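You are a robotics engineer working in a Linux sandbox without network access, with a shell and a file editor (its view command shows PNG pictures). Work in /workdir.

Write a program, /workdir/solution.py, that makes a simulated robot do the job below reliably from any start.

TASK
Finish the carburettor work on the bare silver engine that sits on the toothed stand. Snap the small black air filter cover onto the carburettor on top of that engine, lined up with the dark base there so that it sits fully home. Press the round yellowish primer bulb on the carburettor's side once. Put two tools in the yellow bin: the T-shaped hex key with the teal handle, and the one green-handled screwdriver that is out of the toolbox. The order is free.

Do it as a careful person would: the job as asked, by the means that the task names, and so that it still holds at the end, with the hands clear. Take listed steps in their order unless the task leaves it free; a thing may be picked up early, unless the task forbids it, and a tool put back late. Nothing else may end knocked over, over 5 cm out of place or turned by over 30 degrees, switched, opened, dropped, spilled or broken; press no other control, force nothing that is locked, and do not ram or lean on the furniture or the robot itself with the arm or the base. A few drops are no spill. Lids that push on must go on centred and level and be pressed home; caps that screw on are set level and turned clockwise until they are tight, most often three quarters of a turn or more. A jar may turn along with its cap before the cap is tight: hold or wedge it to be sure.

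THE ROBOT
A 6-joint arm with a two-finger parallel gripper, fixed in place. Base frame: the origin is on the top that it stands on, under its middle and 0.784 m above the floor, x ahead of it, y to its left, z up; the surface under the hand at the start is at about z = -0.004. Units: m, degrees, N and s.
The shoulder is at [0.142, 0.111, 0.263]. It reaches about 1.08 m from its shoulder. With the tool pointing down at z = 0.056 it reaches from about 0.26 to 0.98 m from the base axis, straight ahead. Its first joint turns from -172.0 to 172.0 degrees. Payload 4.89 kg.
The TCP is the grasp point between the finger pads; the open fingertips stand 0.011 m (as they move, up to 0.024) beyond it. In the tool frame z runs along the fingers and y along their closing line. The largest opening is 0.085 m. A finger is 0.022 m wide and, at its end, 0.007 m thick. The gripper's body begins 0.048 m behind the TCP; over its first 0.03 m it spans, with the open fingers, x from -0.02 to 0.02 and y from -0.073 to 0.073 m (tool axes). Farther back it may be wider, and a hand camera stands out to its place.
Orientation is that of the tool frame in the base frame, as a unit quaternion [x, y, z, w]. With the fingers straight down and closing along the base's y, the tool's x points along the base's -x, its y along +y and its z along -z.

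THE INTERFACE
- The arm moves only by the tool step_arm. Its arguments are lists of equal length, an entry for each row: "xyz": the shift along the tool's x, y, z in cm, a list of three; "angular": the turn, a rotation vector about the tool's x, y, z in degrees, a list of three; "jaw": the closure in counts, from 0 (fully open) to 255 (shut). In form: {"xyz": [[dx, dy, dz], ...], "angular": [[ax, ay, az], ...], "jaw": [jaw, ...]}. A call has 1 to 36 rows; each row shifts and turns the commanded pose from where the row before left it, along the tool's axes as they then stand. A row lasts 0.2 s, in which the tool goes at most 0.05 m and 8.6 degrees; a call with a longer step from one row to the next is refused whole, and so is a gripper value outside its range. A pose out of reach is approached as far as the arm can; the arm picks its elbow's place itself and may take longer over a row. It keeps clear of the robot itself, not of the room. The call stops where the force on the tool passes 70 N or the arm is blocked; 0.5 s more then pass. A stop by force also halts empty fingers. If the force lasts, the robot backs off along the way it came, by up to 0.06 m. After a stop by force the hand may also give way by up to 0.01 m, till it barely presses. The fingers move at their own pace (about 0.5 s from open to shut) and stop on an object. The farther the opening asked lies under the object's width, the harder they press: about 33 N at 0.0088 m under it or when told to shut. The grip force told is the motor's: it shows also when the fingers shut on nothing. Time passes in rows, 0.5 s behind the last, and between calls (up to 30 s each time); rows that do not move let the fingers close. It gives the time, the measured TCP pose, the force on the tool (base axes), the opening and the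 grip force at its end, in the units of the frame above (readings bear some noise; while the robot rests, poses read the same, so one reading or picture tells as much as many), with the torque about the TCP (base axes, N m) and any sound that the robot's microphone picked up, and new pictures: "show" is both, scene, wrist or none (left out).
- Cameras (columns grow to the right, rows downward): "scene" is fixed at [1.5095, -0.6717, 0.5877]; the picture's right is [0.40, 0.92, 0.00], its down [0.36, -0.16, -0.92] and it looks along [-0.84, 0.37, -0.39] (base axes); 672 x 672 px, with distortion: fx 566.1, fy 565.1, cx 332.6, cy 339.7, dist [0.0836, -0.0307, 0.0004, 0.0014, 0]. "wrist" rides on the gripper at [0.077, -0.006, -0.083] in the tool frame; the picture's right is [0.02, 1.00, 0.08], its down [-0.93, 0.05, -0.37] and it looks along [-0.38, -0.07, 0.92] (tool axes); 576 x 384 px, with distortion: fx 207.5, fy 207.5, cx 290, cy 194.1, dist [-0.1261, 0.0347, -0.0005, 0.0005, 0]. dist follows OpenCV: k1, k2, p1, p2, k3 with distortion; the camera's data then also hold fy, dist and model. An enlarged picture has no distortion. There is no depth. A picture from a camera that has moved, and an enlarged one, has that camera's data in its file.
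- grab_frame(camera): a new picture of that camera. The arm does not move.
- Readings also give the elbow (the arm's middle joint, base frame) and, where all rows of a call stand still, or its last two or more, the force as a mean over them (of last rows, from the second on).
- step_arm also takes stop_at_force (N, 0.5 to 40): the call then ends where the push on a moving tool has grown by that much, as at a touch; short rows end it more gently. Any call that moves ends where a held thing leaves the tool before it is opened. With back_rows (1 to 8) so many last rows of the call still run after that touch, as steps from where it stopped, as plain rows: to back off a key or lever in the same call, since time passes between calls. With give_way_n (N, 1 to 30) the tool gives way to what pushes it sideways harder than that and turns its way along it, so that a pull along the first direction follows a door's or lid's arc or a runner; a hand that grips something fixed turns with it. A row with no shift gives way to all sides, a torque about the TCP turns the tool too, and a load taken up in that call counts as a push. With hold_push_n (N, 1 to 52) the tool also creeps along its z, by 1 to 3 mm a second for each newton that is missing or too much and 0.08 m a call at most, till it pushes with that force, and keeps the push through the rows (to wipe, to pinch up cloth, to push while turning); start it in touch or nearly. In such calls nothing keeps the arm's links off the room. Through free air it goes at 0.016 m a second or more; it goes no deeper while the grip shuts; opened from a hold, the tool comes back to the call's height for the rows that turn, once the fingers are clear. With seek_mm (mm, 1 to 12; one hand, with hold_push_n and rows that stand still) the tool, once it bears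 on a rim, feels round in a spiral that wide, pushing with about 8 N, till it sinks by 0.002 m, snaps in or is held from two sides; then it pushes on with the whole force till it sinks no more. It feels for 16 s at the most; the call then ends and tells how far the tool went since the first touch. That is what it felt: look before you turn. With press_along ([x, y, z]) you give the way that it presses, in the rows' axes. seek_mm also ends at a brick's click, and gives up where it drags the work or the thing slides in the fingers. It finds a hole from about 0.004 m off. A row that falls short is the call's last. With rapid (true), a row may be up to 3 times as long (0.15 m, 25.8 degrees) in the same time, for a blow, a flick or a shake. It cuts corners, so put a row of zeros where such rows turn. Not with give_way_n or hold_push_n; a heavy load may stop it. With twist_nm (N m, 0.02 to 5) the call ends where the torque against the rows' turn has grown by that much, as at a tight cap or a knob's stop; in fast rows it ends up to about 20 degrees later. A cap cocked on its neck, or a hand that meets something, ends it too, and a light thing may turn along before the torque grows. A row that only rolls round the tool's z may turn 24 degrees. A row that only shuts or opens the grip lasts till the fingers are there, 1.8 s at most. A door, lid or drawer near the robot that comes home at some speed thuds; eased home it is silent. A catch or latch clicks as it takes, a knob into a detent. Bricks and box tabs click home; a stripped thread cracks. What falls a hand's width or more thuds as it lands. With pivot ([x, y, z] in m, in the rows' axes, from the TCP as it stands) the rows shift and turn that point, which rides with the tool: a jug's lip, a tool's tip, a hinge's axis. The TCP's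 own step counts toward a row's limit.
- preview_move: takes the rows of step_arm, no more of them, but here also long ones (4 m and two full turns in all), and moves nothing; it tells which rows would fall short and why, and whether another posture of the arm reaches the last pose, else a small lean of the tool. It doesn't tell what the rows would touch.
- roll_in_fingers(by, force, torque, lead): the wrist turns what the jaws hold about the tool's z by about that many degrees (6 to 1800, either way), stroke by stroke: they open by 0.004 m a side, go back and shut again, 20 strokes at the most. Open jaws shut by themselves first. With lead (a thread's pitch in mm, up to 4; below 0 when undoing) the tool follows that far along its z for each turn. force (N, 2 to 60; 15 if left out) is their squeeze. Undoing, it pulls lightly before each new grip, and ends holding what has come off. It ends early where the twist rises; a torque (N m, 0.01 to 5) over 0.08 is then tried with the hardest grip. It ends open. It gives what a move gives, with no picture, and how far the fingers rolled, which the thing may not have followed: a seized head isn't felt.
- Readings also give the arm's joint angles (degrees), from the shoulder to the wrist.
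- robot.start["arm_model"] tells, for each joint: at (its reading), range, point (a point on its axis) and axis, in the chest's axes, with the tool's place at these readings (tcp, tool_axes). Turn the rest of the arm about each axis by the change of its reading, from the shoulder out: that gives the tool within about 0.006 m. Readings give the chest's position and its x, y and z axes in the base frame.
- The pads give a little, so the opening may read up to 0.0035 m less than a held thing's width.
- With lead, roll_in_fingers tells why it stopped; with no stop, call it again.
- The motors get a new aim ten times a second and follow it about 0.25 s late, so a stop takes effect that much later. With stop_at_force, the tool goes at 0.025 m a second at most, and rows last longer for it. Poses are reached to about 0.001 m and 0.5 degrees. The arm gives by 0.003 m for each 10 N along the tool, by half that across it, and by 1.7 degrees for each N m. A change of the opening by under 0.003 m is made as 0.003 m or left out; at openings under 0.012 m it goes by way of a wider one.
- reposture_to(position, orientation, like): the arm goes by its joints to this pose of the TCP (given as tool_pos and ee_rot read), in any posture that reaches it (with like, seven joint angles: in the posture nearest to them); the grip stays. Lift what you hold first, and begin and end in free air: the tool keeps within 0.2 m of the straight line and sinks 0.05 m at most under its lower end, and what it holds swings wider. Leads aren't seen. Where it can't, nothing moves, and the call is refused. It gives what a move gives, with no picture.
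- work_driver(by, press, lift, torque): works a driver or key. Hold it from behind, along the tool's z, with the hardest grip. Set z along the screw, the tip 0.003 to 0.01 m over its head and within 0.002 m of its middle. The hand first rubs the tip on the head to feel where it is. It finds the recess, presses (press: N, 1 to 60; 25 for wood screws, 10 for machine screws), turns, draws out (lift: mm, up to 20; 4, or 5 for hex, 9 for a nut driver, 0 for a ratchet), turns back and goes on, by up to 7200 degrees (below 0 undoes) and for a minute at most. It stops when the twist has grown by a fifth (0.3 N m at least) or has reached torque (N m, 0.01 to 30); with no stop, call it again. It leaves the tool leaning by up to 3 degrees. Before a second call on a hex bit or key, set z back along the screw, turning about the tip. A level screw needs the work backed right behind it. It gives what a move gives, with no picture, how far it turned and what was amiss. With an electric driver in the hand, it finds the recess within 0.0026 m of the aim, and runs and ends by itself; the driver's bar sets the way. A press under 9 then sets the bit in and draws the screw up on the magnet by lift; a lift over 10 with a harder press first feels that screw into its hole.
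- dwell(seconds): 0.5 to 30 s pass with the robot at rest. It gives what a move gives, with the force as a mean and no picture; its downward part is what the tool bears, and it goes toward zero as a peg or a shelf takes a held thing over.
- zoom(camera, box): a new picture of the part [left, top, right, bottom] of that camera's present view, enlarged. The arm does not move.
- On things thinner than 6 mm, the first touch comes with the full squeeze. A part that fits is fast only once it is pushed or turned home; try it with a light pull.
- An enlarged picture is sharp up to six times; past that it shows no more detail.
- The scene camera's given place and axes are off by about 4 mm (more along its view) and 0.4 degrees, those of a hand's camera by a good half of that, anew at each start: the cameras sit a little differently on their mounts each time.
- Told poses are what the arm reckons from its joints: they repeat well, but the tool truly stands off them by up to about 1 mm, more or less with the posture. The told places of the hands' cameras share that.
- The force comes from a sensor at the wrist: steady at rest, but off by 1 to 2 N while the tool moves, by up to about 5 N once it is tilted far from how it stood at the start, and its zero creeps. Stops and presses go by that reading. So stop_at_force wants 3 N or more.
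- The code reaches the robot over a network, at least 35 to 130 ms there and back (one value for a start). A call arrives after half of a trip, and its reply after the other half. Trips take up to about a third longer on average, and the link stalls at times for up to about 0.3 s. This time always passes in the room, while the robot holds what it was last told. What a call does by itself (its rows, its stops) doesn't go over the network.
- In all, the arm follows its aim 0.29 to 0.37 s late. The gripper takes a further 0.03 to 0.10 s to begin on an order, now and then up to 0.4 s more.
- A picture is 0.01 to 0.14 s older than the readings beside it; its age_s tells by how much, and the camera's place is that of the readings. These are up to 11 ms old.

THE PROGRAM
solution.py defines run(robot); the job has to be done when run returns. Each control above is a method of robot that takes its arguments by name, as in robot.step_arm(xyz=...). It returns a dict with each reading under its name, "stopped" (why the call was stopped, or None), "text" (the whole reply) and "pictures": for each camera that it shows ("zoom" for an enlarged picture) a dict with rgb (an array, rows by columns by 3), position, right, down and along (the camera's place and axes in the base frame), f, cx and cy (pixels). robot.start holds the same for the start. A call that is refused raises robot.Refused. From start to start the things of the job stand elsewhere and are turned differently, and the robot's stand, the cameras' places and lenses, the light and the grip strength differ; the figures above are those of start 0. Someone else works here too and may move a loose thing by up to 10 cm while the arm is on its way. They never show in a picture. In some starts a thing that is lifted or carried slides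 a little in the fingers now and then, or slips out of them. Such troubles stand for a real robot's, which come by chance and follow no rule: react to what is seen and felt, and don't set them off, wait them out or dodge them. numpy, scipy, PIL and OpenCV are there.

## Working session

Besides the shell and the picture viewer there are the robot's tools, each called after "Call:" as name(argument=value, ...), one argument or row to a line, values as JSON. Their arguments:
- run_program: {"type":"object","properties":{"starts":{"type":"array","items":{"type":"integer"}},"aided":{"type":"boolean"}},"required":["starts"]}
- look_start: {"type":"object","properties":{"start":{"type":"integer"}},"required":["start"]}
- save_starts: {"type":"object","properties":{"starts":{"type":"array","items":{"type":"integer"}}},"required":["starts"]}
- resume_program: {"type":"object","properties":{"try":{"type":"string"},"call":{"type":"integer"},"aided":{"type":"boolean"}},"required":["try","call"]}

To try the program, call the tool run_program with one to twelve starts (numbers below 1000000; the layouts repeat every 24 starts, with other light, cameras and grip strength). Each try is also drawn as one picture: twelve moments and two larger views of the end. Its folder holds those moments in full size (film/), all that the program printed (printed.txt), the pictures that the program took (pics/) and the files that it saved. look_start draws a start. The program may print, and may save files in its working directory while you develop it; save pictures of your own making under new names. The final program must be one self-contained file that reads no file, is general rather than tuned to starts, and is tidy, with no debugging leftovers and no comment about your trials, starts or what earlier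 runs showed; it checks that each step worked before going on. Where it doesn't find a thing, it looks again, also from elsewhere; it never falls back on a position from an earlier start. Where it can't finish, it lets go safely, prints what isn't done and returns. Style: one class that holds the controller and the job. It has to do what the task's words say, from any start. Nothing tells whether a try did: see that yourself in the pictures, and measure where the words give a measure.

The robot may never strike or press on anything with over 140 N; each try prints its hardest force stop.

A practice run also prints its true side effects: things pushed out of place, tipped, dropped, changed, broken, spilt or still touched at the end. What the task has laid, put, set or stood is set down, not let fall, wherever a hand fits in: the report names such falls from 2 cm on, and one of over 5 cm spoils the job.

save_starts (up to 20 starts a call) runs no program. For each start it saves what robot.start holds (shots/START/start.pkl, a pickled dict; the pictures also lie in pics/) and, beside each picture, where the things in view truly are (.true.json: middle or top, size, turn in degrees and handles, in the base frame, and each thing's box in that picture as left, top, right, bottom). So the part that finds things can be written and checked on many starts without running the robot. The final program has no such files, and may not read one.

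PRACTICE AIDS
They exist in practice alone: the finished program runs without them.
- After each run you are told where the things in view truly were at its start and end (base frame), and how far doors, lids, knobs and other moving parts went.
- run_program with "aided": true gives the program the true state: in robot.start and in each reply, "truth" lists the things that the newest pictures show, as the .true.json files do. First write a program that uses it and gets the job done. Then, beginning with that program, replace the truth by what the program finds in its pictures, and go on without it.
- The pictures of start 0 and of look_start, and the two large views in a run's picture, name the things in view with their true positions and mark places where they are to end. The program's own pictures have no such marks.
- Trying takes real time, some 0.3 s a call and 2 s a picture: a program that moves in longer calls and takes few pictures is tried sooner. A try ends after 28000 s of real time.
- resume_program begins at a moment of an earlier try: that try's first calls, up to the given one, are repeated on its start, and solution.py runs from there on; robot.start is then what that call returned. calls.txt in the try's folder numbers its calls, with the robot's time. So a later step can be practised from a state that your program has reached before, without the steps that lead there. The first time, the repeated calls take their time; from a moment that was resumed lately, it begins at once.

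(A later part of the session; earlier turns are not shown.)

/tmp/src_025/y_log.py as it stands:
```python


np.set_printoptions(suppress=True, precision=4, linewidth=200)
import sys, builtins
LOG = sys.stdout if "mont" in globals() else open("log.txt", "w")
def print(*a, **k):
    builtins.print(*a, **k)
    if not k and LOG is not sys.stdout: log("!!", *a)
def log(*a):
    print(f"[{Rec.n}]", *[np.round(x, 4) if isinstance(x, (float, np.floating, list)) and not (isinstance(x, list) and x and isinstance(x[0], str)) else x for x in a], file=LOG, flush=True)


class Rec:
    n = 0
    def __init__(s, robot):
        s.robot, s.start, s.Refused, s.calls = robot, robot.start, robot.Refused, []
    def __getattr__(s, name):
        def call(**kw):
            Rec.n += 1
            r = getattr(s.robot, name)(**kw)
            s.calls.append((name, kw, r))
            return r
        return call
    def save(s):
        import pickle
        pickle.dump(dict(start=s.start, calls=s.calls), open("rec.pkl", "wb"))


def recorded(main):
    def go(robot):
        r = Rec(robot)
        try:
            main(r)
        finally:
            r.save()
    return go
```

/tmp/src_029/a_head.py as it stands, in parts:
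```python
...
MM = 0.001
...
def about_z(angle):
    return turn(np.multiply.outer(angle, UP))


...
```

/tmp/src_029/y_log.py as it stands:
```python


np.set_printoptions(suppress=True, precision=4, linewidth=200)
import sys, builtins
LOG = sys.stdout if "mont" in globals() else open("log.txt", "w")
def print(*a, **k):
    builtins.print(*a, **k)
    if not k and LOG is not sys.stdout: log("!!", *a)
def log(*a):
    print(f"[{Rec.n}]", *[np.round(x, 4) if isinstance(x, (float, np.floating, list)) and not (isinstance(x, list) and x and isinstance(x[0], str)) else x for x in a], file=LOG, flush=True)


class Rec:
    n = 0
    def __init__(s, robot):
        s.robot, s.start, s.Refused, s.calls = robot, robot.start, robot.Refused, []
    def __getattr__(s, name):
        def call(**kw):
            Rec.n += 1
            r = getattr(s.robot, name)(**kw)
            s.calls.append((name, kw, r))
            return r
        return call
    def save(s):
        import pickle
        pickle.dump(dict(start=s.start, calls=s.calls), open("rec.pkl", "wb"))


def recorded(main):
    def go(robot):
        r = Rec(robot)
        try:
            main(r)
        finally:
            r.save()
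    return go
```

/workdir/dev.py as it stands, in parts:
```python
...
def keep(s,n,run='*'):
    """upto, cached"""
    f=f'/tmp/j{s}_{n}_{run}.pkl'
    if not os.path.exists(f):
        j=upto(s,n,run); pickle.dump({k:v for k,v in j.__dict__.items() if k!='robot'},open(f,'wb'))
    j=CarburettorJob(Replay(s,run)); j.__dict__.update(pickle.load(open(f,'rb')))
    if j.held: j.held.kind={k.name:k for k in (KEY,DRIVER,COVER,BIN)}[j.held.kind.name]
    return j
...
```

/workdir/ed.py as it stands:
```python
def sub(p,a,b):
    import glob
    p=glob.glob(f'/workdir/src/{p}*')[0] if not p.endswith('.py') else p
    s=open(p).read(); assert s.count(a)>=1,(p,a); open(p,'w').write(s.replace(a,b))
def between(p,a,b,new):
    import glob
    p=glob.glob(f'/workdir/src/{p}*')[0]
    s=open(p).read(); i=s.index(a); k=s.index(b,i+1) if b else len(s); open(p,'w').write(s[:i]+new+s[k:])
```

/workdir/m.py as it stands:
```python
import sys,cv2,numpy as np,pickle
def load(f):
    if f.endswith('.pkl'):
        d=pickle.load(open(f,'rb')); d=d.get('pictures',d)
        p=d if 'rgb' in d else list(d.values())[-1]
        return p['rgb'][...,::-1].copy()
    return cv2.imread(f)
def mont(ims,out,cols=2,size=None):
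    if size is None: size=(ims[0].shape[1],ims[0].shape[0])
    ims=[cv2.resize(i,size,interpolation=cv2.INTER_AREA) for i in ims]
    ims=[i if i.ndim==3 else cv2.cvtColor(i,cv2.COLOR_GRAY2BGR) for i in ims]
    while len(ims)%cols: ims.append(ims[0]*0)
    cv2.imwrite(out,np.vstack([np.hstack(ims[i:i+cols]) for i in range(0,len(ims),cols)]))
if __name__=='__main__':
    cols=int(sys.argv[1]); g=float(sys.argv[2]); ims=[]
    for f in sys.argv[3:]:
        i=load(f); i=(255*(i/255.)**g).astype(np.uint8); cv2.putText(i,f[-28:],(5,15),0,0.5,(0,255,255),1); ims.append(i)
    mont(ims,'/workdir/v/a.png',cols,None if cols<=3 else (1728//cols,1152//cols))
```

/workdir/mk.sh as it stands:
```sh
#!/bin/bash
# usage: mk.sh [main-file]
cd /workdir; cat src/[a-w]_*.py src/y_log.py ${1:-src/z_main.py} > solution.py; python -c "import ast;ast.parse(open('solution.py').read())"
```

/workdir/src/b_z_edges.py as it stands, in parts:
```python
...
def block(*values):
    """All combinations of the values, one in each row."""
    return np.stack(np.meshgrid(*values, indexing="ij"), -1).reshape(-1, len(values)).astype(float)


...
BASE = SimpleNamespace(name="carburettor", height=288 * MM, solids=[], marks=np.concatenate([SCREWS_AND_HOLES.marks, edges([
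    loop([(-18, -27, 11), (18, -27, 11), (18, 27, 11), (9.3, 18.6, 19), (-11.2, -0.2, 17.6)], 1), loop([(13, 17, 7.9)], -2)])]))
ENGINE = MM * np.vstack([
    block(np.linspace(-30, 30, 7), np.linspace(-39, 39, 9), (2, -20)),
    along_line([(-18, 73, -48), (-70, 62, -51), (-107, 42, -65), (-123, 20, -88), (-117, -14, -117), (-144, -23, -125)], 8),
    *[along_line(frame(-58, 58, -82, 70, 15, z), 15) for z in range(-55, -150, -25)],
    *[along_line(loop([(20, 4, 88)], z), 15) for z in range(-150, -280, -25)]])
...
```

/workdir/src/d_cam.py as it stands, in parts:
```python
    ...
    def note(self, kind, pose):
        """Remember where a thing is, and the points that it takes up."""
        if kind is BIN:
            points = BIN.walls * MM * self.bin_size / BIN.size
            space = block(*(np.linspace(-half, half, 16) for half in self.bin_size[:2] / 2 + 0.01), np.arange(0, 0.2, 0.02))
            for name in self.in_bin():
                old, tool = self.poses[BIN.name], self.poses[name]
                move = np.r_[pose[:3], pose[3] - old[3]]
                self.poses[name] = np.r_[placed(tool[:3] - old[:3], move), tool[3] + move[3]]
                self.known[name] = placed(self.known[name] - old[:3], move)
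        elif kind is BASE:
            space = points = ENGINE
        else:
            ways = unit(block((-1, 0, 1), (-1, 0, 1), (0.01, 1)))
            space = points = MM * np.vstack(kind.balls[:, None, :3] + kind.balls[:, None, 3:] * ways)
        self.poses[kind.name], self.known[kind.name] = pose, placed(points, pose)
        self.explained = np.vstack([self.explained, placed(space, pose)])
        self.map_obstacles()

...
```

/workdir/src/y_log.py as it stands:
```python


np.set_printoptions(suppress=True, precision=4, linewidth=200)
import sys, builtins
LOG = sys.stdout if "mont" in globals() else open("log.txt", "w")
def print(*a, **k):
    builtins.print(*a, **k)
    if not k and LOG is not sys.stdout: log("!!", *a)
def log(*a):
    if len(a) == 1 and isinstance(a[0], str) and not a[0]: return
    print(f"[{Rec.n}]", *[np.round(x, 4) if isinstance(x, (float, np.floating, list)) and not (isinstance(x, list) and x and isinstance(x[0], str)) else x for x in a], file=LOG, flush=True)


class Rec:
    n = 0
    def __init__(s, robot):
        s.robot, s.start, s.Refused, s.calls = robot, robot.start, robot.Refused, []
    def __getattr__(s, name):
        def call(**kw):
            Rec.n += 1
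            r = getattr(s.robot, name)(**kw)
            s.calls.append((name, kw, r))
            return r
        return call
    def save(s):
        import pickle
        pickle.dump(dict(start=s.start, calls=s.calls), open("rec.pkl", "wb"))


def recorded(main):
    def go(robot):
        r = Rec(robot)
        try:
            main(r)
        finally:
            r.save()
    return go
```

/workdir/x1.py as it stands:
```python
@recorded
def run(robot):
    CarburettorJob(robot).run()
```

View /workdir/start0/pics/000_scene.png

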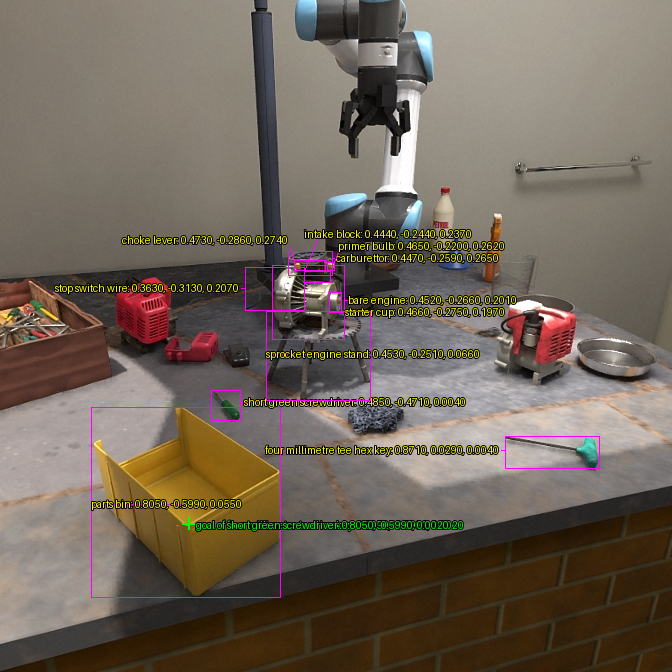

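Call:
run_program(
  starts=[41,43,44,49,50,51,52,53],
  aided=true,
)

```text
start 41: the program ran to its end; ended at 341 s after 183 calls; force stops 0; side effects: none; picture: runs/030_start41/film.png
truly, at the start (base frame, m): carburettor middle [0.853, -0.359, 0.267], turned -82.0 degrees; primer bulb middle [0.87, -0.398, 0.264], slid to -0.0 (shut 0.0, open 0.006); four millimetre tee hex key middle [0.787, -0.715, 0.006], turned -70.0 degrees; parts bin middle [0.344, -0.193, 0.06], turned 152.0 degrees; short green screwdriver middle [0.539, -0.562, 0.006], turned -159.0 degrees; choke lever middle [0.816, -0.361, 0.276], turned to 0.0 degrees (shut 0.0, open 40.0)
truly, at the end (base frame, m): carburettor middle [0.853, -0.358, 0.267], turned -83.0 degrees; primer bulb middle [0.871, -0.396, 0.264], slid to -0.0 (shut 0.0, open 0.006); four millimetre tee hex key middle [0.337, -0.15, 0.01], turned 92.0 degrees; parts bin middle [0.344, -0.193, 0.06], turned 152.0 degrees; short green screwdriver middle [0.393, -0.164, 0.01], turned -88.0 degrees; air filter cover middle [0.848, -0.354, 0.301], turned 98.0 degrees; choke lever middle [0.816, -0.36, 0.276], turned to 0.0 degrees (shut 0.0, open 40.0); intake block middle [0.867, -0.366, 0.239], turned -82.0 degrees; starter cup middle [0.829, -0.363, 0.199], turned to -0.0 degrees (shut 0.0, open 360.0); bare engine middle [0.844, -0.358, 0.203], turned -82.0 degrees; stop switch wire middle [0.866, -0.26, 0.209]; sprocket engine stand middle [0.855, -0.369, 0.068], turned -47.0 degrees; oily cotton rag middle [0.737, -0.552, 0.012]
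truly, parts that move: primer bulb slides from 0 (shut) to 6 (open) mm: -0 at the start, -0 to 6 on the way, -0 at the end; choke lever turns from 0 (shut) to 40 (open) degrees: 0 at the start, 0 to 0 on the way, 0 at the end; starter cup turns from 0 (shut) to 360 (open) degrees: 0 at the start, 0 to 0 on the way, -0 at the end; throttle lever turns from 0 (shut) to 60 (open) degrees: -0 at the start, -0 to -0 on the way, -0 at the end

start 43: the program ran to its end; ended at 366 s after 167 calls; force stops 0; side effects: none; picture: runs/030_start43/film.png
truly, at the start (base frame, m): carburettor middle [0.842, -0.295, 0.266], turned -82.0 degrees; primer bulb middle [0.859, -0.334, 0.262], slid to -0.0 (shut 0.0, open 0.006); four millimetre tee hex key middle [0.73, -0.694, 0.005], turned 80.0 degrees; parts bin middle [0.314, -0.307, 0.06], turned -91.0 degrees; short green screwdriver middle [0.512, -0.565, 0.005], turned 88.0 degrees
truly, at the end (base frame, m): carburettor middle [0.843, -0.293, 0.266], turned -85.0 degrees; primer bulb middle [0.859, -0.333, 0.262], slid to -0.0 (shut 0.0, open 0.006); four millimetre tee hex key middle [0.307, -0.284, 0.009], turned 149.0 degrees; parts bin middle [0.314, -0.303, 0.06], turned -91.0 degrees; air filter cover middle [0.838, -0.289, 0.3], turned 97.0 degrees; choke lever middle [0.806, -0.294, 0.275], turned to 0.0 degrees (shut 0.0, open 40.0); intake block middle [0.856, -0.302, 0.237], turned -83.0 degrees; starter cup middle [0.817, -0.299, 0.198], turned to -0.0 degrees (shut 0.0, open 360.0); bare engine middle [0.833, -0.294, 0.201], turned -82.0 degrees; stop switch wire middle [0.856, -0.196, 0.208]; sprocket engine stand middle [0.844, -0.305, 0.066], turned -47.0 degrees
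truly, parts that move: primer bulb slides from 0 (shut) to 6 (open) mm: -0 at the start, -0 to 6 on the way, -0 at the end; choke lever turns from 0 (shut) to 40 (open) degrees: 0 at the start, 0 to 0 on the way, 0 at the end; starter cup turns from 0 (shut) to 360 (open) degrees: -0 at the start, -0 to -0 on the way, -0 at the end; throttle lever turns from 0 (shut) to 60 (open) degrees: -0 at the start, -0 to -0 on the way, -0 at the end; red pliers handle turns from 0 (shut) to 32 (open) degrees: 0 at the start, 0 to 0 on the way, 0 at the end

start 44: the program ran to its end; ended at 349 s after 169 calls; force stops 0; side effects: none; picture: runs/030_start44/film.png
truly, at the start (base frame, m): carburettor middle [0.851, -0.231, 0.269], turned -75.0 degrees; primer bulb middle [0.874, -0.267, 0.266], slid to -0.0 (shut 0.0, open 0.006); four millimetre tee hex key middle [0.717, -0.617, 0.009], turned -44.0 degrees; parts bin middle [0.467, -0.394, 0.061], turned -68.0 degrees; short green screwdriver middle [0.71, -0.3, 0.008], turned -58.0 degrees; choke lever middle [0.814, -0.238, 0.278], turned to 0.0 degrees (shut 0.0, open 40.0); left carburettor screw middle [0.851, -0.231, 0.266], turned -75.0 degrees; right carburettor screw middle [0.879, -0.241, 0.266], turned -75.0 degrees; starter cup middle [0.827, -0.238, 0.202], turned to 0.0 degrees (shut 0.0, open 360.0); intake block middle [0.865, -0.236, 0.241], turned -75.0 degrees; stop switch wire middle [0.851, -0.131, 0.212]; throttle lever middle [0.891, -0.239, 0.266], turned to -0.0 degrees (shut 0.0, open 60.0); bare engine middle [0.842, -0.231, 0.205], turned -75.0 degrees; spark plug middle [0.935, -0.224, 0.19], turned -75.0 degrees; sprocket engine stand middle [0.854, -0.24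, 0.07], turned -40.0 degrees
truly, at the end (base frame, m): carburettor middle [0.851, -0.229, 0.269], turned -76.0 degrees; primer bulb middle [0.873, -0.266, 0.266], slid to -0.0 (shut 0.0, open 0.006); four millimetre tee hex key middle [0.475, -0.393, 0.012], turned 2.0 degrees; parts bin middle [0.466, -0.392, 0.061], turned -68.0 degrees; air filter cover middle [0.846, -0.226, 0.303], turned 105.0 degrees; choke lever middle [0.814, -0.235, 0.278], turned to 0.0 degrees (shut 0.0, open 40.0); right carburettor screw middle [0.879, -0.24, 0.266], turned -75.0 degrees; throttle lever middle [0.891, -0.238, 0.266], turned to -0.0 degrees (shut 0.0, open 60.0); intake block middle [0.865, -0.236, 0.241], turned -75.0 degrees; starter cup middle [0.827, -0.238, 0.202], turned to 0.0 degrees (shut 0.0, open 360.0); bare engine middle [0.842, -0.231, 0.205], turned -74.0 degrees; stop switch wire middle [0.851, -0.13, 0.212]; spark plug middle [0.935, -0.223, 0.19], turned -74.0 degrees; sprocket engine stand middle [0.854, -0.24, 0.07], turned -40.0 degrees
truly, parts that move: primer bulb slides from 0 (shut) to 6 (open) mm: -0 at the start, -0 to 6 on the way, -0 at the end; choke lever turns from 0 (shut) to 40 (open) degrees: 0 at the start, 0 to 0 on the way, 0 at the end; starter cup turns from 0 (shut) to 360 (open) degrees: 0 at the start, 0 to 0 on the way, 0 at the end; throttle lever turns from 0 (shut) to 60 (open) degrees: -0 at the start, -0 to -0 on the way, -0 at the end

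start 49: the program ran to its end; ended at 257 s after 159 calls; force stops 0; side effects: none; picture: runs/030_start49/film.png
truly, at the start (base frame, m): carburettor middle [0.466, -0.179, 0.261], turned 61.0 degrees; primer bulb middle [0.475, -0.137, 0.257], slid to -0.0 (shut 0.0, open 0.006); four millimetre tee hex key middle [0.791, 0.133, 0.0], turned -75.0 degrees; parts bin middle [0.781, -0.439, 0.058], turned -133.0 degrees; short green screwdriver middle [0.853, -0.21, -0.001], turned -3.0 degrees; stop switch wire middle [0.396, -0.251, 0.203]; choke lever middle [0.498, -0.199, 0.27], turned to 0.0 degrees (shut 0.0, open 40.0); left carburettor screw middle [0.466, -0.179, 0.257], turned 61.0 degrees; right carburettor screw middle [0.453, -0.152, 0.257], turned 61.0 degrees; throttle lever middle [0.443, -0.145, 0.257], turned to -0.0 degrees (shut 0.0, open 60.0); intake block middle [0.46, -0.165, 0.232], turned 61.0 degrees; starter cup middle [0.488, -0.19, 0.193], turned to 0.0 degrees (shut 0.0, open 360.0); bare engine middle [0.473, -0.185, 0.196], turned 61.0 degrees; spark plug boot middle [0.176, -0.59, 0.152], turned 38.0 degrees; engine cover middle [0.212, -0.548, 0.094], turned 38.0 degrees; spark plug middle [0.401, -0.126, 0.181], turned 61.0 degrees
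truly, at the end (base frame, m): carburettor middle [0.464, -0.179, 0.261], turned 60.0 degrees; primer bulb middle [0.473, -0.138, 0.257], slid to -0.0 (shut 0.0, open 0.006); four millimetre tee hex key middle [0.769, -0.445, 0.004], turned 158.0 degrees; parts bin middle [0.781, -0.439, 0.058], turned -133.0 degrees; short green screwdriver middle [0.766, -0.394, 0.004], turned -13.0 degrees; air filter cover middle [0.465, -0.185, 0.295], turned -119.0 degrees; choke lever middle [0.494, -0.201, 0.27], turned to 0.0 degrees (shut 0.0, open 40.0); intake block middle [0.458, -0.165, 0.232], turned 61.0 degrees; starter cup middle [0.488, -0.19, 0.193], turned to -0.0 degrees (shut 0.0, open 360.0); bare engine middle [0.472, -0.185, 0.196], turned 62.0 degrees; stop switch wire middle [0.396, -0.252, 0.203]; sprocket engine stand middle [0.47, -0.17, 0.061], turned 96.0 degrees
truly, parts that move: primer bulb slides from 0 (shut) to 6 (open) mm: -0 at the start, -0 to 6 on the way, -0 at the end; choke lever turns from 0 (shut) to 40 (open) degrees: 0 at the start, 0 to 0 on the way, 0 at the end; throttle lever turns from 0 (shut) to 60 (open) degrees: -0 at the start, -0 to -0 on the way, -0 at the end; starter cup turns from 0 (shut) to 360 (open) degrees: 0 at the start, 0 to 0 on the way, -0 at the end; red pliers handle turns from 0 (shut) to 32 (open) degrees: 0 at the start, 0 to 0 on the way, 0 at the end

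start 50: the program ran to its end; ended at 398 s after 226 calls; force stops 0; side effects: none; picture: runs/030_start50/film.png
truly, at the start (base frame, m): carburettor middle [0.517, -0.13, 0.269], turned 62.0 degrees; primer bulb middle [0.525, -0.088, 0.266], slid to -0.0 (shut 0.0, open 0.006); four millimetre tee hex key middle [0.759, 0.103, 0.008], turned -86.0 degrees; parts bin middle [0.879, -0.537, 0.061], turned 31.0 degrees; short green screwdriver middle [0.971, -0.234, 0.008], turned -105.0 degrees; choke lever middle [0.548, -0.15, 0.278], turned to 0.0 degrees (shut 0.0, open 40.0); left carburettor screw middle [0.516, -0.13, 0.266], turned 62.0 degrees; right carburettor screw middle [0.503, -0.103, 0.266], turned 62.0 degrees; throttle lever middle [0.493, -0.097, 0.266], turned to -0.0 degrees (shut 0.0, open 60.0); stop switch wire middle [0.447, -0.202, 0.211]; intake block middle [0.51, -0.116, 0.241], turned 62.0 degrees; starter cup middle [0.538, -0.141, 0.201], turned to 0.0 degrees (shut 0.0, open 360.0); bare engine middle [0.523, -0.136, 0.205], turned 62.0 degrees; spark plug middle [0.451, -0.077, 0.189], turned 62.0 degrees; sprocket engine stand middle [0.52, -0.121, 0.07], turned 97.0 degrees
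truly, at the end (base frame, m): carburettor middle [0.515, -0.131, 0.269], turned 62.0 degrees; primer bulb middle [0.523, -0.09, 0.266], slid to -0.0 (shut 0.0, open 0.006); four millimetre tee hex key middle [0.883, -0.571, 0.009], turned -88.0 degrees; parts bin middle [0.882, -0.54, 0.061], turned 32.0 degrees; short green screwdriver middle [0.898, -0.57, 0.013], turned 165.0 degrees; air filter cover middle [0.517, -0.137, 0.303], turned -119.0 degrees; choke lever middle [0.547, -0.152, 0.278], turned to 0.0 degrees (shut 0.0, open 40.0); throttle lever middle [0.491, -0.098, 0.266], turned to -0.0 degrees (shut 0.0, open 60.0); intake block middle [0.509, -0.117, 0.241], turned 63.0 degrees; left socket screw middle [0.491, -0.128, 0.235], turned 63.0 degrees; starter cup middle [0.538, -0.141, 0.201], turned to 0.0 degrees (shut 0.0, open 360.0); bare engine middle [0.523, -0.136, 0.205], turned 63.0 degrees; stop switch wire middle [0.447, -0.204, 0.211]; spark plug middle [0.449, -0.078, 0.189], turned 63.0 degrees; sprocket engine stand middle [0.52, -0.121, 0.07], turned 97.0 degrees
truly, parts that move: primer bulb slides from 0 (shut) to 6 (open) mm: -0 at the start, -0 to 6 on the way, -0 at the end; choke lever turns from 0 (shut) to 40 (open) degrees: 0 at the start, 0 to 0 on the way, 0 at the end; throttle lever turns from 0 (shut) to 60 (open) degrees: -0 at the start, -0 to -0 on the way, -0 at the end; starter cup turns from 0 (shut) to 360 (open) degrees: 0 at the start, 0 to 0 on the way, 0 at the end

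start 51: the program ran to its end; ended at 333 s after 165 calls; force stops 0; side effects: none; picture: runs/030_start51/film.png
truly, at the start (base frame, m): carburettor middle [0.79, -0.301, 0.261], turned -84.0 degrees; primer bulb middle [0.807, -0.34, 0.257], slid to -0.0 (shut 0.0, open 0.006); four millimetre tee hex key middle [0.758, -0.713, 0.0], turned -72.0 degrees; parts bin middle [0.291, -0.274, 0.052], turned 63.0 degrees; short green screwdriver middle [0.503, -0.487, -0.001], turned 157.0 degrees; choke lever middle [0.753, -0.302, 0.27], turned to 0.0 degrees (shut 0.0, open 40.0)
truly, at the end (base frame, m): carburettor middle [0.792, -0.3, 0.261], turned -86.0 degrees; primer bulb middle [0.807, -0.339, 0.257], slid to -0.0 (shut 0.0, open 0.006); parts bin middle [0.291, -0.274, 0.052], turned 63.0 degrees; air filter cover middle [0.787, -0.295, 0.295], turned 95.0 degrees; choke lever middle [0.755, -0.299, 0.27], turned to 0.0 degrees (shut 0.0, open 40.0); intake block middle [0.805, -0.308, 0.232], turned -84.0 degrees; starter cup middle [0.767, -0.304, 0.193], turned to -0.0 degrees (shut 0.0, open 360.0); bare engine middle [0.782, -0.3, 0.196], turned -83.0 degrees; stop switch wire middle [0.807, -0.202, 0.203]; sprocket engine stand middle [0.793, -0.311, 0.061], turned -49.0 degrees
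truly, parts that move: primer bulb slides from 0 (shut) to 6 (open) mm: -0 at the start, -0 to 6 on the way, -0 at the end; choke lever turns from 0 (shut) to 40 (open) degrees: 0 at the start, 0 to 0 on the way, 0 at the end; starter cup turns from 0 (shut) to 360 (open) degrees: 0 at the start, 0 to 0 on the way, -0 at the end; throttle lever turns from 0 (shut) to 60 (open) degrees: -0 at the start, -0 to -0 on the way, -0 at the end
Trying again: the fingers did not get to the bulb.

start 52: the program ran to its end; ended at 460 s after 238 calls; force stops 0; side effects: none; picture: runs/030_start52/film.png
truly, at the start (base frame, m): carburettor middle [0.459, -0.17, 0.261], turned 60.0 degrees; primer bulb middle [0.469, -0.129, 0.258], slid to -0.0 (shut 0.0, open 0.006); four millimetre tee hex key middle [0.788, 0.199, 0.001], turned 92.0 degrees; parts bin middle [0.79, -0.562, 0.054], turned -6.0 degrees; short green screwdriver middle [0.798, -0.351, 0.0], turned -114.0 degrees; stop switch wire middle [0.387, -0.24, 0.204]; choke lever middle [0.489, -0.191, 0.271], turned to 0.0 degrees (shut 0.0, open 40.0); right carburettor screw middle [0.446, -0.143, 0.258], turned 60.0 degrees; throttle lever middle [0.436, -0.136, 0.258], turned to -0.0 degrees (shut 0.0, open 60.0); intake block middle [0.453, -0.156, 0.233], turned 60.0 degrees; bare engine middle [0.465, -0.176, 0.197], turned 60.0 degrees; starter cup middle [0.48, -0.182, 0.194], turned to 0.0 degrees (shut 0.0, open 360.0); red engine cover screw middle [0.188, -0.535, 0.127], turned 37.0 degrees; spark plug middle [0.395, -0.115, 0.182], turned 60.0 degrees; spark plug boot middle [0.157, -0.573, 0.153], turned 37.0 degrees; engine cover middle [0.194, -0.532, 0.095], turned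 37.0 degrees
truly, at the end (base frame, m): carburettor middle [0.459, -0.172, 0.261], turned 59.0 degrees; primer bulb middle [0.469, -0.13, 0.258], slid to -0.0 (shut 0.0, open 0.006); parts bin middle [0.789, -0.566, 0.054], turned -5.0 degrees; air filter cover middle [0.46, -0.178, 0.296], turned -121.0 degrees; choke lever middle [0.489, -0.193, 0.271], turned to 0.0 degrees (shut 0.0, open 40.0); right carburettor screw middle [0.446, -0.144, 0.258], turned 60.0 degrees; throttle lever middle [0.437, -0.137, 0.258], turned to -0.0 degrees (shut 0.0, open 60.0); intake block middle [0.452, -0.156, 0.233], turned 60.0 degrees; starter cup middle [0.48, -0.182, 0.194], turned to 0.0 degrees (shut 0.0, open 360.0); bare engine middle [0.465, -0.176, 0.197], turned 60.0 degrees; stop switch wire middle [0.387, -0.24, 0.204]; spark plug middle [0.395, -0.115, 0.182], turned 60.0 degrees; sprocket engine stand middle [0.463, -0.161, 0.062], turned 95.0 degrees
truly, parts that move: primer bulb slides from 0 (shut) to 6 (open) mm: -0 at the start, -0 to 6 on the way, -0 at the end; choke lever turns from 0 (shut) to 40 (open) degrees: 0 at the start, 0 to 0 on the way, 0 at the end; throttle lever turns from 0 (shut) to 60 (open) degrees: -0 at the start, -0 to -0 on the way, -0 at the end; starter cup turns from 0 (shut) to 360 (open) degrees: 0 at the start, 0 to 0 on the way, 0 at the end; red pliers handle turns from 0 (shut) to 32 (open) degrees: 0 at the start, 0 to 0 on the way, 0 at the end; teal pliers handle turns from 0 (shut) to 32 (open) degrees: -0 at the start, -0 to -0 on the way, -0 at the end

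start 53: the program ran to its end; ended at 316 s after 157 calls; force stops 0; side effects: none; picture: runs/030_start53/film.png
truly, at the start (base frame, m): carburettor middle [0.693, -0.217, 0.26], turned -85.0 degrees; primer bulb middle [0.708, -0.256, 0.257], slid to -0.0 (shut 0.0, open 0.006); four millimetre tee hex key middle [0.595, -0.734, 0.0], turned -103.0 degrees; parts bin middle [0.297, -0.375, 0.058], turned -170.0 degrees; short green screwdriver middle [0.531, -0.314, -0.001], turned -108.0 degrees; choke lever middle [0.655, -0.217, 0.269], turned to 0.0 degrees (shut 0.0, open 40.0); left carburettor screw middle [0.693, -0.217, 0.257], turned -85.0 degrees; stop switch wire middle [0.712, -0.119, 0.203]; intake block middle [0.706, -0.225, 0.232], turned -85.0 degrees; starter cup middle [0.668, -0.219, 0.193], turned to 0.0 degrees (shut 0.0, open 360.0); bare engine middle [0.684, -0.216, 0.196], turned -85.0 degrees; sprocket engine stand middle [0.695, -0.227, 0.061], turned -50.0 degrees
truly, at the end (base frame, m): carburettor middle [0.693, -0.216, 0.26], turned -87.0 degrees; primer bulb middle [0.708, -0.256, 0.257], slid to -0.0 (shut 0.0, open 0.006); parts bin middle [0.297, -0.375, 0.058], turned -170.0 degrees; air filter cover middle [0.689, -0.212, 0.294], turned 93.0 degrees; choke lever middle [0.656, -0.215, 0.269], turned to 0.0 degrees (shut 0.0, open 40.0); throttle lever middle [0.731, -0.232, 0.257], turned to -0.0 degrees (shut 0.0, open 60.0); intake block middle [0.706, -0.224, 0.232], turned -86.0 degrees; starter cup middle [0.668, -0.219, 0.193], turned to -0.0 degrees (shut 0.0, open 360.0); bare engine middle [0.684, -0.216, 0.196], turned -85.0 degrees; stop switch wire middle [0.712, -0.118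, 0.203]; sprocket engine stand middle [0.695, -0.227, 0.061], turned -50.0 degrees
truly, parts that move: primer bulb slides from 0 (shut) to 6 (open) mm: -0 at the start, -0 to 6 on the way, -0 at the end; choke lever turns from 0 (shut) to 40 (open) degrees: 0 at the start, 0 to 0 on the way, 0 at the end; starter cup turns from 0 (shut) to 360 (open) degrees: 0 at the start, 0 to 0 on the way, -0 at the end; throttle lever turns from 0 (shut) to 60 (open) degrees: -0 at the start, -0 to -0 on the way, -0 at the end
```

```bash
cd /workdir && cat > chk.py <<'E'
import pickle,glob,sys,re,numpy as np,collections
N={'four millimetre tee hex key':'key','short green screwdriver':'drv'}
for f in sorted(glob.glob(f'runs/{sys.argv[1]}_start*/rec.pkl'),key=lambda f:[int(x) for x in re.findall(r'\d+',f)]):
    d=pickle.load(open(f,'rb')); rel={}; heard=[]; stops=[]; fmax=0; binp=None
    for i,(n,k,r) in enumerate(d['calls']):
        T={t['name']:t for t in r.get('truth') or []}
        binp=T.get('parts bin',binp)
        for nm in N:
            if nm in T and binp:
                a=np.radians(binp['yaw']); v=np.array(T[nm]['centre'])-binp['centre']
                rel[N[nm]]=[int(1000*x) for x in (v[0]*np.cos(a)+v[1]*np.sin(a),-v[0]*np.sin(a)+v[1]*np.cos(a),T[nm]['centre'][2]-binp['foot_top_z'][0])]
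        if r.get('heard'): heard.append(f"{i+1}:{','.join(r['heard']) if isinstance(r['heard'],list) else r['heard']}")
        if r.get('stopped'): stops.append(f"{i+1}:{str(r['stopped'])[:28]}")
        if 'leant on' in r['text']: stops.append(f"{i+1}:LEANT")
        if 'contact_force' in r: fmax=max(fmax,np.linalg.norm(r['contact_force']))
    print(f[5:-8],len(d['calls']),rel,' '.join(heard),'| F%.0f'%fmax,[s for s in stops if 'force on the tool changed' not in s and 'force on the tool chan' not in s] or '')
    for l in open(f.replace('rec.pkl','log.txt')):
        if '!!' in l or 'Error' in l: print('     ',l.strip()[:150])
E
python chk.py 030; grep -E "bulb|base|mount|table" runs/030_start51/log.txt; grep -h bulb runs/030_*/log.txt
```

```text
030_start41 183 {'key': [26, -34, 12], 'drv': [-29, -48, 12]} 55:click 179:snap | F28 
030_start43 167 {'key': [-18, -7, 13], 'drv': [-6, -52, 13]} 57:click 162:snap | F23 
030_start44 169 {'key': [4, 7, 12], 'drv': [-28, 37, 12]} 50:click 164:snap | F29 
030_start49 159 {'key': [12, -4, 13], 'drv': [-22, -41, 13]} 57:click 155:snap | F21 
030_start50 226 {'key': [-15, -26, 9], 'drv': [-2, -33, 13]} 50:click 221:snap | F20 
030_start51 165 {'key': [-4, 4, 13], 'drv': [43, 13, 12]} 54:click 161:snap | F30 
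      [49] !! Trying again: the fingers did not get to the bulb.
030_start52 238 {'key': [4, 0, 13], 'drv': [-2, -50, 12]} 58:click 233:snap | F21 
030_start53 157 {'key': [-13, 1, 13], 'drv': [26, 34, 12]} 49:click 152:snap | F19 
[29] base [ 0.7885 -0.2977  0.2751  4.818 ] 1.2787
[31] base [ 0.785  -0.2999  0.2753  4.8189] 1.3907
[33] base [ 0.7884 -0.2972  0.2752  4.8159] 1.4764
[35] base [ 0.785  -0.2943  0.275   4.8181] 1.488
[35] mount [-1.3874 -1.6533 -1.9528  2.3629  3.7903  0.9749] res 0.9476
[42] table -0.012 -0.0084
[49] base [ 0.7854 -0.297   0.2794  4.819 ] 1.3225
[49] !! Trying again: the fingers did not get to the bulb.
[54] bulb True 7.7548 0.0077 0.0
[130] base [ 0.786  -0.2959  0.2797  4.8134] 1.3054
[55] bulb True 7.4413 0.0077 -0.2793
[57] bulb True 7.0701 0.0074 -0.1396
[50] bulb True 7.7752 0.0077 -0.0698
[57] bulb True 8.9894 0.008 0.0
[50] bulb True 8.3341 0.008 0.0
[49] !! Trying again: the fingers did not get to the bulb.
[54] bulb True 7.7548 0.0077 0.0
[58] bulb True 8.2225 0.0075 0.0
[49] bulb True 6.9888 0.0075 0.0
```

```bash
cd /workdir && python - <<'E'
from dev import *
j=keep(51,43,'030')
base=j.poses[BASE.name]
P=j.tree.data; L=(P-base[:3])@about_z(base[3])*1000
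known=cKDTree(j.known[BASE.name]).query(P)[0]<1e-6
m=(abs(L[:,0]-60)<90)&(abs(L[:,1]-17)<90)&(L[:,2]>-60)&~known
print(L[m].round(0))
E
```

```text
[[ -7. -58. -52.]
 [-11. -61. -59.]
 [-12. -60. -52.]
 [-12. -58. -45.]
 [-20. -61. -50.]
 [-19. -59. -46.]
 [-29. -60. -58.]
 [-28. -59. -50.]
 [-26. -57. -46.]
 [ -1. -52. -53.]
 [ -4. -54. -59.]
 [ -4. -52. -52.]
 [ -5. -53. -45.]
 [-11. -53. -51.]
 [-11. -51. -45.]
 [-14. -49. -39.]
 [-19. -54. -60.]
 [-18. -52. -51.]
 [-19. -52. -45.]
 [-19. -49. -39.]
 [-29. -53. -56.]
 [-28. -52. -53.]
 [-26. -51. -44.]
 [  5. -46. -54.]
 [ -2. -47. -51.]
 [ -4. -44. -45.]
 [ -9. -47. -52.]
 [-10. -45. -44.]
 [-20. -46. -49.]
 [-18. -45. -45.]
 [-26. -43. -51.]
 [-26. -43. -43.]
 [  8. -38. -53.]
 [  2. -40. -58.]
 [  3. -39. -52.]
 [ -4. -39. -60.]
 [ -3. -38. -44.]
 [-10. -39. -44.]
 [-17. -38. -43.]
 [-25. -36. -43.]
 [  8. -33. -50.]
 [ -2. -36. -52.]
 [-26. -30. -43.]
 [ 41. -30. -58.]
 [ 32. -26. -60.]
 [ 17. -31. -59.]
 [ 16. -25. -43.]
 [ 11. -24. -52.]
 [  9. -24. -45.]
 [  6. -30. -50.]
 [  1. -29. -43.]
 [ -5. -22. -45.]
 [-24. -27. -44.]
 [ 26. -24. -53.]
 [ 16. -22. -51.]
 [ 15. -23. -58.]
 [ -1. -18. -43.]
 [-24. -20. -42.]
 [ 32. -14. -53.]
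 [ 26. -17. -53.]
 [ 26. -18. -44.]
 [  9. -12. -50.]
 [  9. -16. -44.]
 [  1. -12. -51.]
 [ -5. -12. -44.]
 [-22. -10. -59.]
 [ 34. -10. -59.]
 [  2.  -8. -53.]
 [-30.   1. -44.]
 [ 45.  -1. -42.]
 [ 35.  -1. -59.]
 [ 18.   2. -58.]
 [ 36.   6. -59.]
 [ 38.   7. -52.]
 [ 53.  13. -20.]
 [ 36.  13. -60.]
 [ 28.  15. -60.]
 [ 60.  19. -22.]
 [ 58.  14. -19.]
 [ 53.  21. -21.]
 [-13.  22. -42.]
 [-27.  26. -44.]
 [ 61.  27. -26.]
 [ 52.  24. -22.]
 [ -8.  34. -43.]
 [-19.  30. -45.]
 [-28.  30. -43.]
 [ 57.  28. -24.]
 [ -3.  38. -45.]
 [ -9.  37. -49.]
 [-20.  36. -57.]
 [-18.  37. -53.]
 [-18.  37. -47.]
 [-24.  37. -57.]
 [-26.  39. -54.]
 [-26.  37. -44.]
 [ -8.  43. -51.]
 [-18.  45. -51.]
 [-25.  46. -52.]
 [-25.  45. -47.]
 [  9.  52. -58.]
 [ -1.  49. -53.]
 [ -8.  50. -50.]
 [ -8.  50. -47.]
 [-16.  51. -49.]
 [-15.  54. -46.]
 [-25.  53. -47.]]
```

```bash
cd /workdir && python - <<'E'
from ed import *
sub('d_','''            space = points = ENGINE
''','''            points, space = ENGINE, np.vstack([ENGINE, block(range(-60, 101, 20), range(-60, 61, 20), range(-30, 71, 20)) * MM])
''')
sub('b_z','''    block(np.linspace(-30, 30, 7), np.linspace(-39, 39, 9), (2, -20)),
''','''    block(np.linspace(-30, 30, 7), np.linspace(-39, 39, 9), (2, -20)), block((-25, 42), range(-40, 41, 10), (-22, -42)),
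''')
E
./mk.sh x1.py; cat runs/030_start52/log.txt | cut -c1-170
```

```text
[37] base [ 0.4645 -0.1764  0.279   1.0443] 1.226
[39] base [ 0.4597 -0.1799  0.2799  1.0435] 1.4808
[41] base [ 0.4643 -0.1765  0.2795  1.0421] 1.3602
[43] base [ 0.46   -0.1723  0.2796  1.0413] 1.4147
[43] mount [-0.6501 -2.9261 -2.5668  0.339  -1.6455 -0.7071] res 1.4631
[53] table -0.0072 -0.0074
[58] bulb True 8.2225 0.0075 0.0
[65] bin [ 0.7893 -0.5649 -0.0074  6.1773] [0.1439 0.2432 0.1257] 0.8271
[65] plan hex key 0.6092 (np.float64(0.12566370614359174), array([-0.0297,  0.    ,  0.0265]), array([ 0.1045, -0.    , -0.9945]))
[70] hex key [ 0.7886  0.1988 -0.0074  1.6135] 1.161
[70] plan hex key 0.6092 (np.float64(0.12566370614359174), array([-0.0297,  0.    ,  0.0265]), array([ 0.1045, -0.    , -0.9945]))
[72] hex key [ 0.7877  0.1971 -0.0074  1.6206] 1.1355
[79] gripped hex key 0.0044 [ 0.01 -0.32  0.26] 33.3 [ 0.0001 -0.0003 -0.0002]
[80] berth [0.0011 0.034  0.0295] -420.0 [ 0.0424 -0.0955 -0.9945]
[82] check bin 96 1.0 1.0
[90] put down hex key [ 0.0007 -0.0018 -0.0011] [-1.    1.    6.85]
[98] bin [ 0.7906 -0.5653 -0.0074  6.171 ] [0.1445 0.2433 0.1257] 0.8368
[99] hex key [ 0.8073 -0.5646 -0.0055 -1.1529] 1.1625
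[99] plan screwdriver 1.5 None
[104] screwdriver [ 0.7986 -0.3509 -0.0074  4.285 ] 1.2471
[109] air filter cover [ 0.3095 -0.3296 -0.0074  1.5799] 1.1353 0.9155
[113] bin [ 0.7899 -0.5655 -0.0074 -0.1022] [0.1444 0.2427 0.1257] 0.822
[113] shift yellow bin [-0.0692  0.      0.1231] 0.0 [ 0. -0. -1.] by [-0.1773 -0.0313  0.    ] 0.27
[115] check bin 125 0.832 1.0
[123] gripped yellow bin 0.0027 [-0.67 -0.2  -0.1 ] 32.6 [ 0.0001 -0.0007  0.0006]
[134] bin [ 0.6154 -0.5943 -0.0074  6.1908] [0.1448 0.2438 0.1258] 0.8728
[139] screwdriver [ 0.8    -0.3515 -0.0074  4.3324] 1.0492
[139] plan screwdriver 0.6521 (np.float64(0.12566370614359174), array([-0.0332, -0.    ,  0.0267]), array([-0.1045,  0.    , -0.9945]))
[141] screwdriver [ 0.8002 -0.3515 -0.0074  4.3331] 1.0555
[149] gripped screwdriver 0.0189 [-0.01 -0.28  0.29] 36.9 [-0.0007  0.0004  0.0007]
[150] berth [-0.0135 -0.0183  0.0295] -240.8998 [-0.1787  0.0328 -0.9834]
[152] check bin 84 0.9405 0.9524
[157] put down screwdriver [-0.0006 -0.0007  0.0019] [-0.98  0.64  4.89]
[165] bin [ 0.6148 -0.5947 -0.0074  6.1919] [0.1448 0.2442 0.1259] 0.8874
[166] screwdriver [ 0.6095 -0.6439 -0.0025 -1.1329] 1.5911
[170] bin [ 0.6148 -0.5948 -0.0074  6.1924] [0.1449 0.2444 0.1259] 0.8964
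[170] astray [-0.175  -0.0293  0.      6.2945]
[170] shift yellow bin [-0.0694  0.      0.1233] 0.0 [ 0. -0. -1.] by [ 0.1751  0.03   -0.    ] 0.0
[172] check bin 125 1.0 1.0
[179] gripped yellow bin 0.0027 [-0.35 -0.47  0.33] 32.0 [-0.0002 -0.     -0.0001]
[190] bin [ 0.7894 -0.5671 -0.0074  6.1875] [0.1449 0.2445 0.1259] 0.8437
[190] astray [-0.0004 -0.0015  0.      6.2897]
[192] base [ 0.459  -0.1769  0.2805  1.038 ] 1.4457
[197] air filter cover [ 0.3104 -0.3286 -0.0074  1.5854] 1.2256 1.0962
[197] plan air filter cover inf None
[197] shift air filter cover [0.0065 0.0095 0.0504] 0.3295 [-0.0684  0.0791 -0.9945] by [-0.0693  0.04    0.    ] 0.9145
[206] drag from [-0.0019 -0.0019  0.0007] [-1.15  1.38  6.31]
[207] drag to [-0.0005 -0.0031  0.0007] [ 2.  -2.3  5.7]
[214] air filter cover [ 0.2416 -0.2896 -0.0074  1.5908] 1.3059 1.0187
[214] plan air filter cover 0.0 (np.float64(0.0), array([0.    , 0.008 , 0.0193]), array([-0.,  0., -1.]))
[216] air filter cover [ 0.2424 -0.2894 -0.0074  1.5839] 1.2716 1.0004
[224] gripped air filter cover 0.0619 [-0.03  0.25  0.55] 36.8 [ 0.0003 -0.      0.0009]
[227] screw [-0.6211 -1.0774  0.    ] 0.8445
[231] push 6.9852 [-1.6   2.62  5.45] False
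[232] push 6.2852 [-2.03  2.24  8.85] False
[233] push 5.5852 [-3.3   3.51 13.25] True
[234] push 5.4852 [-3.75  6.19 19.79] True
```

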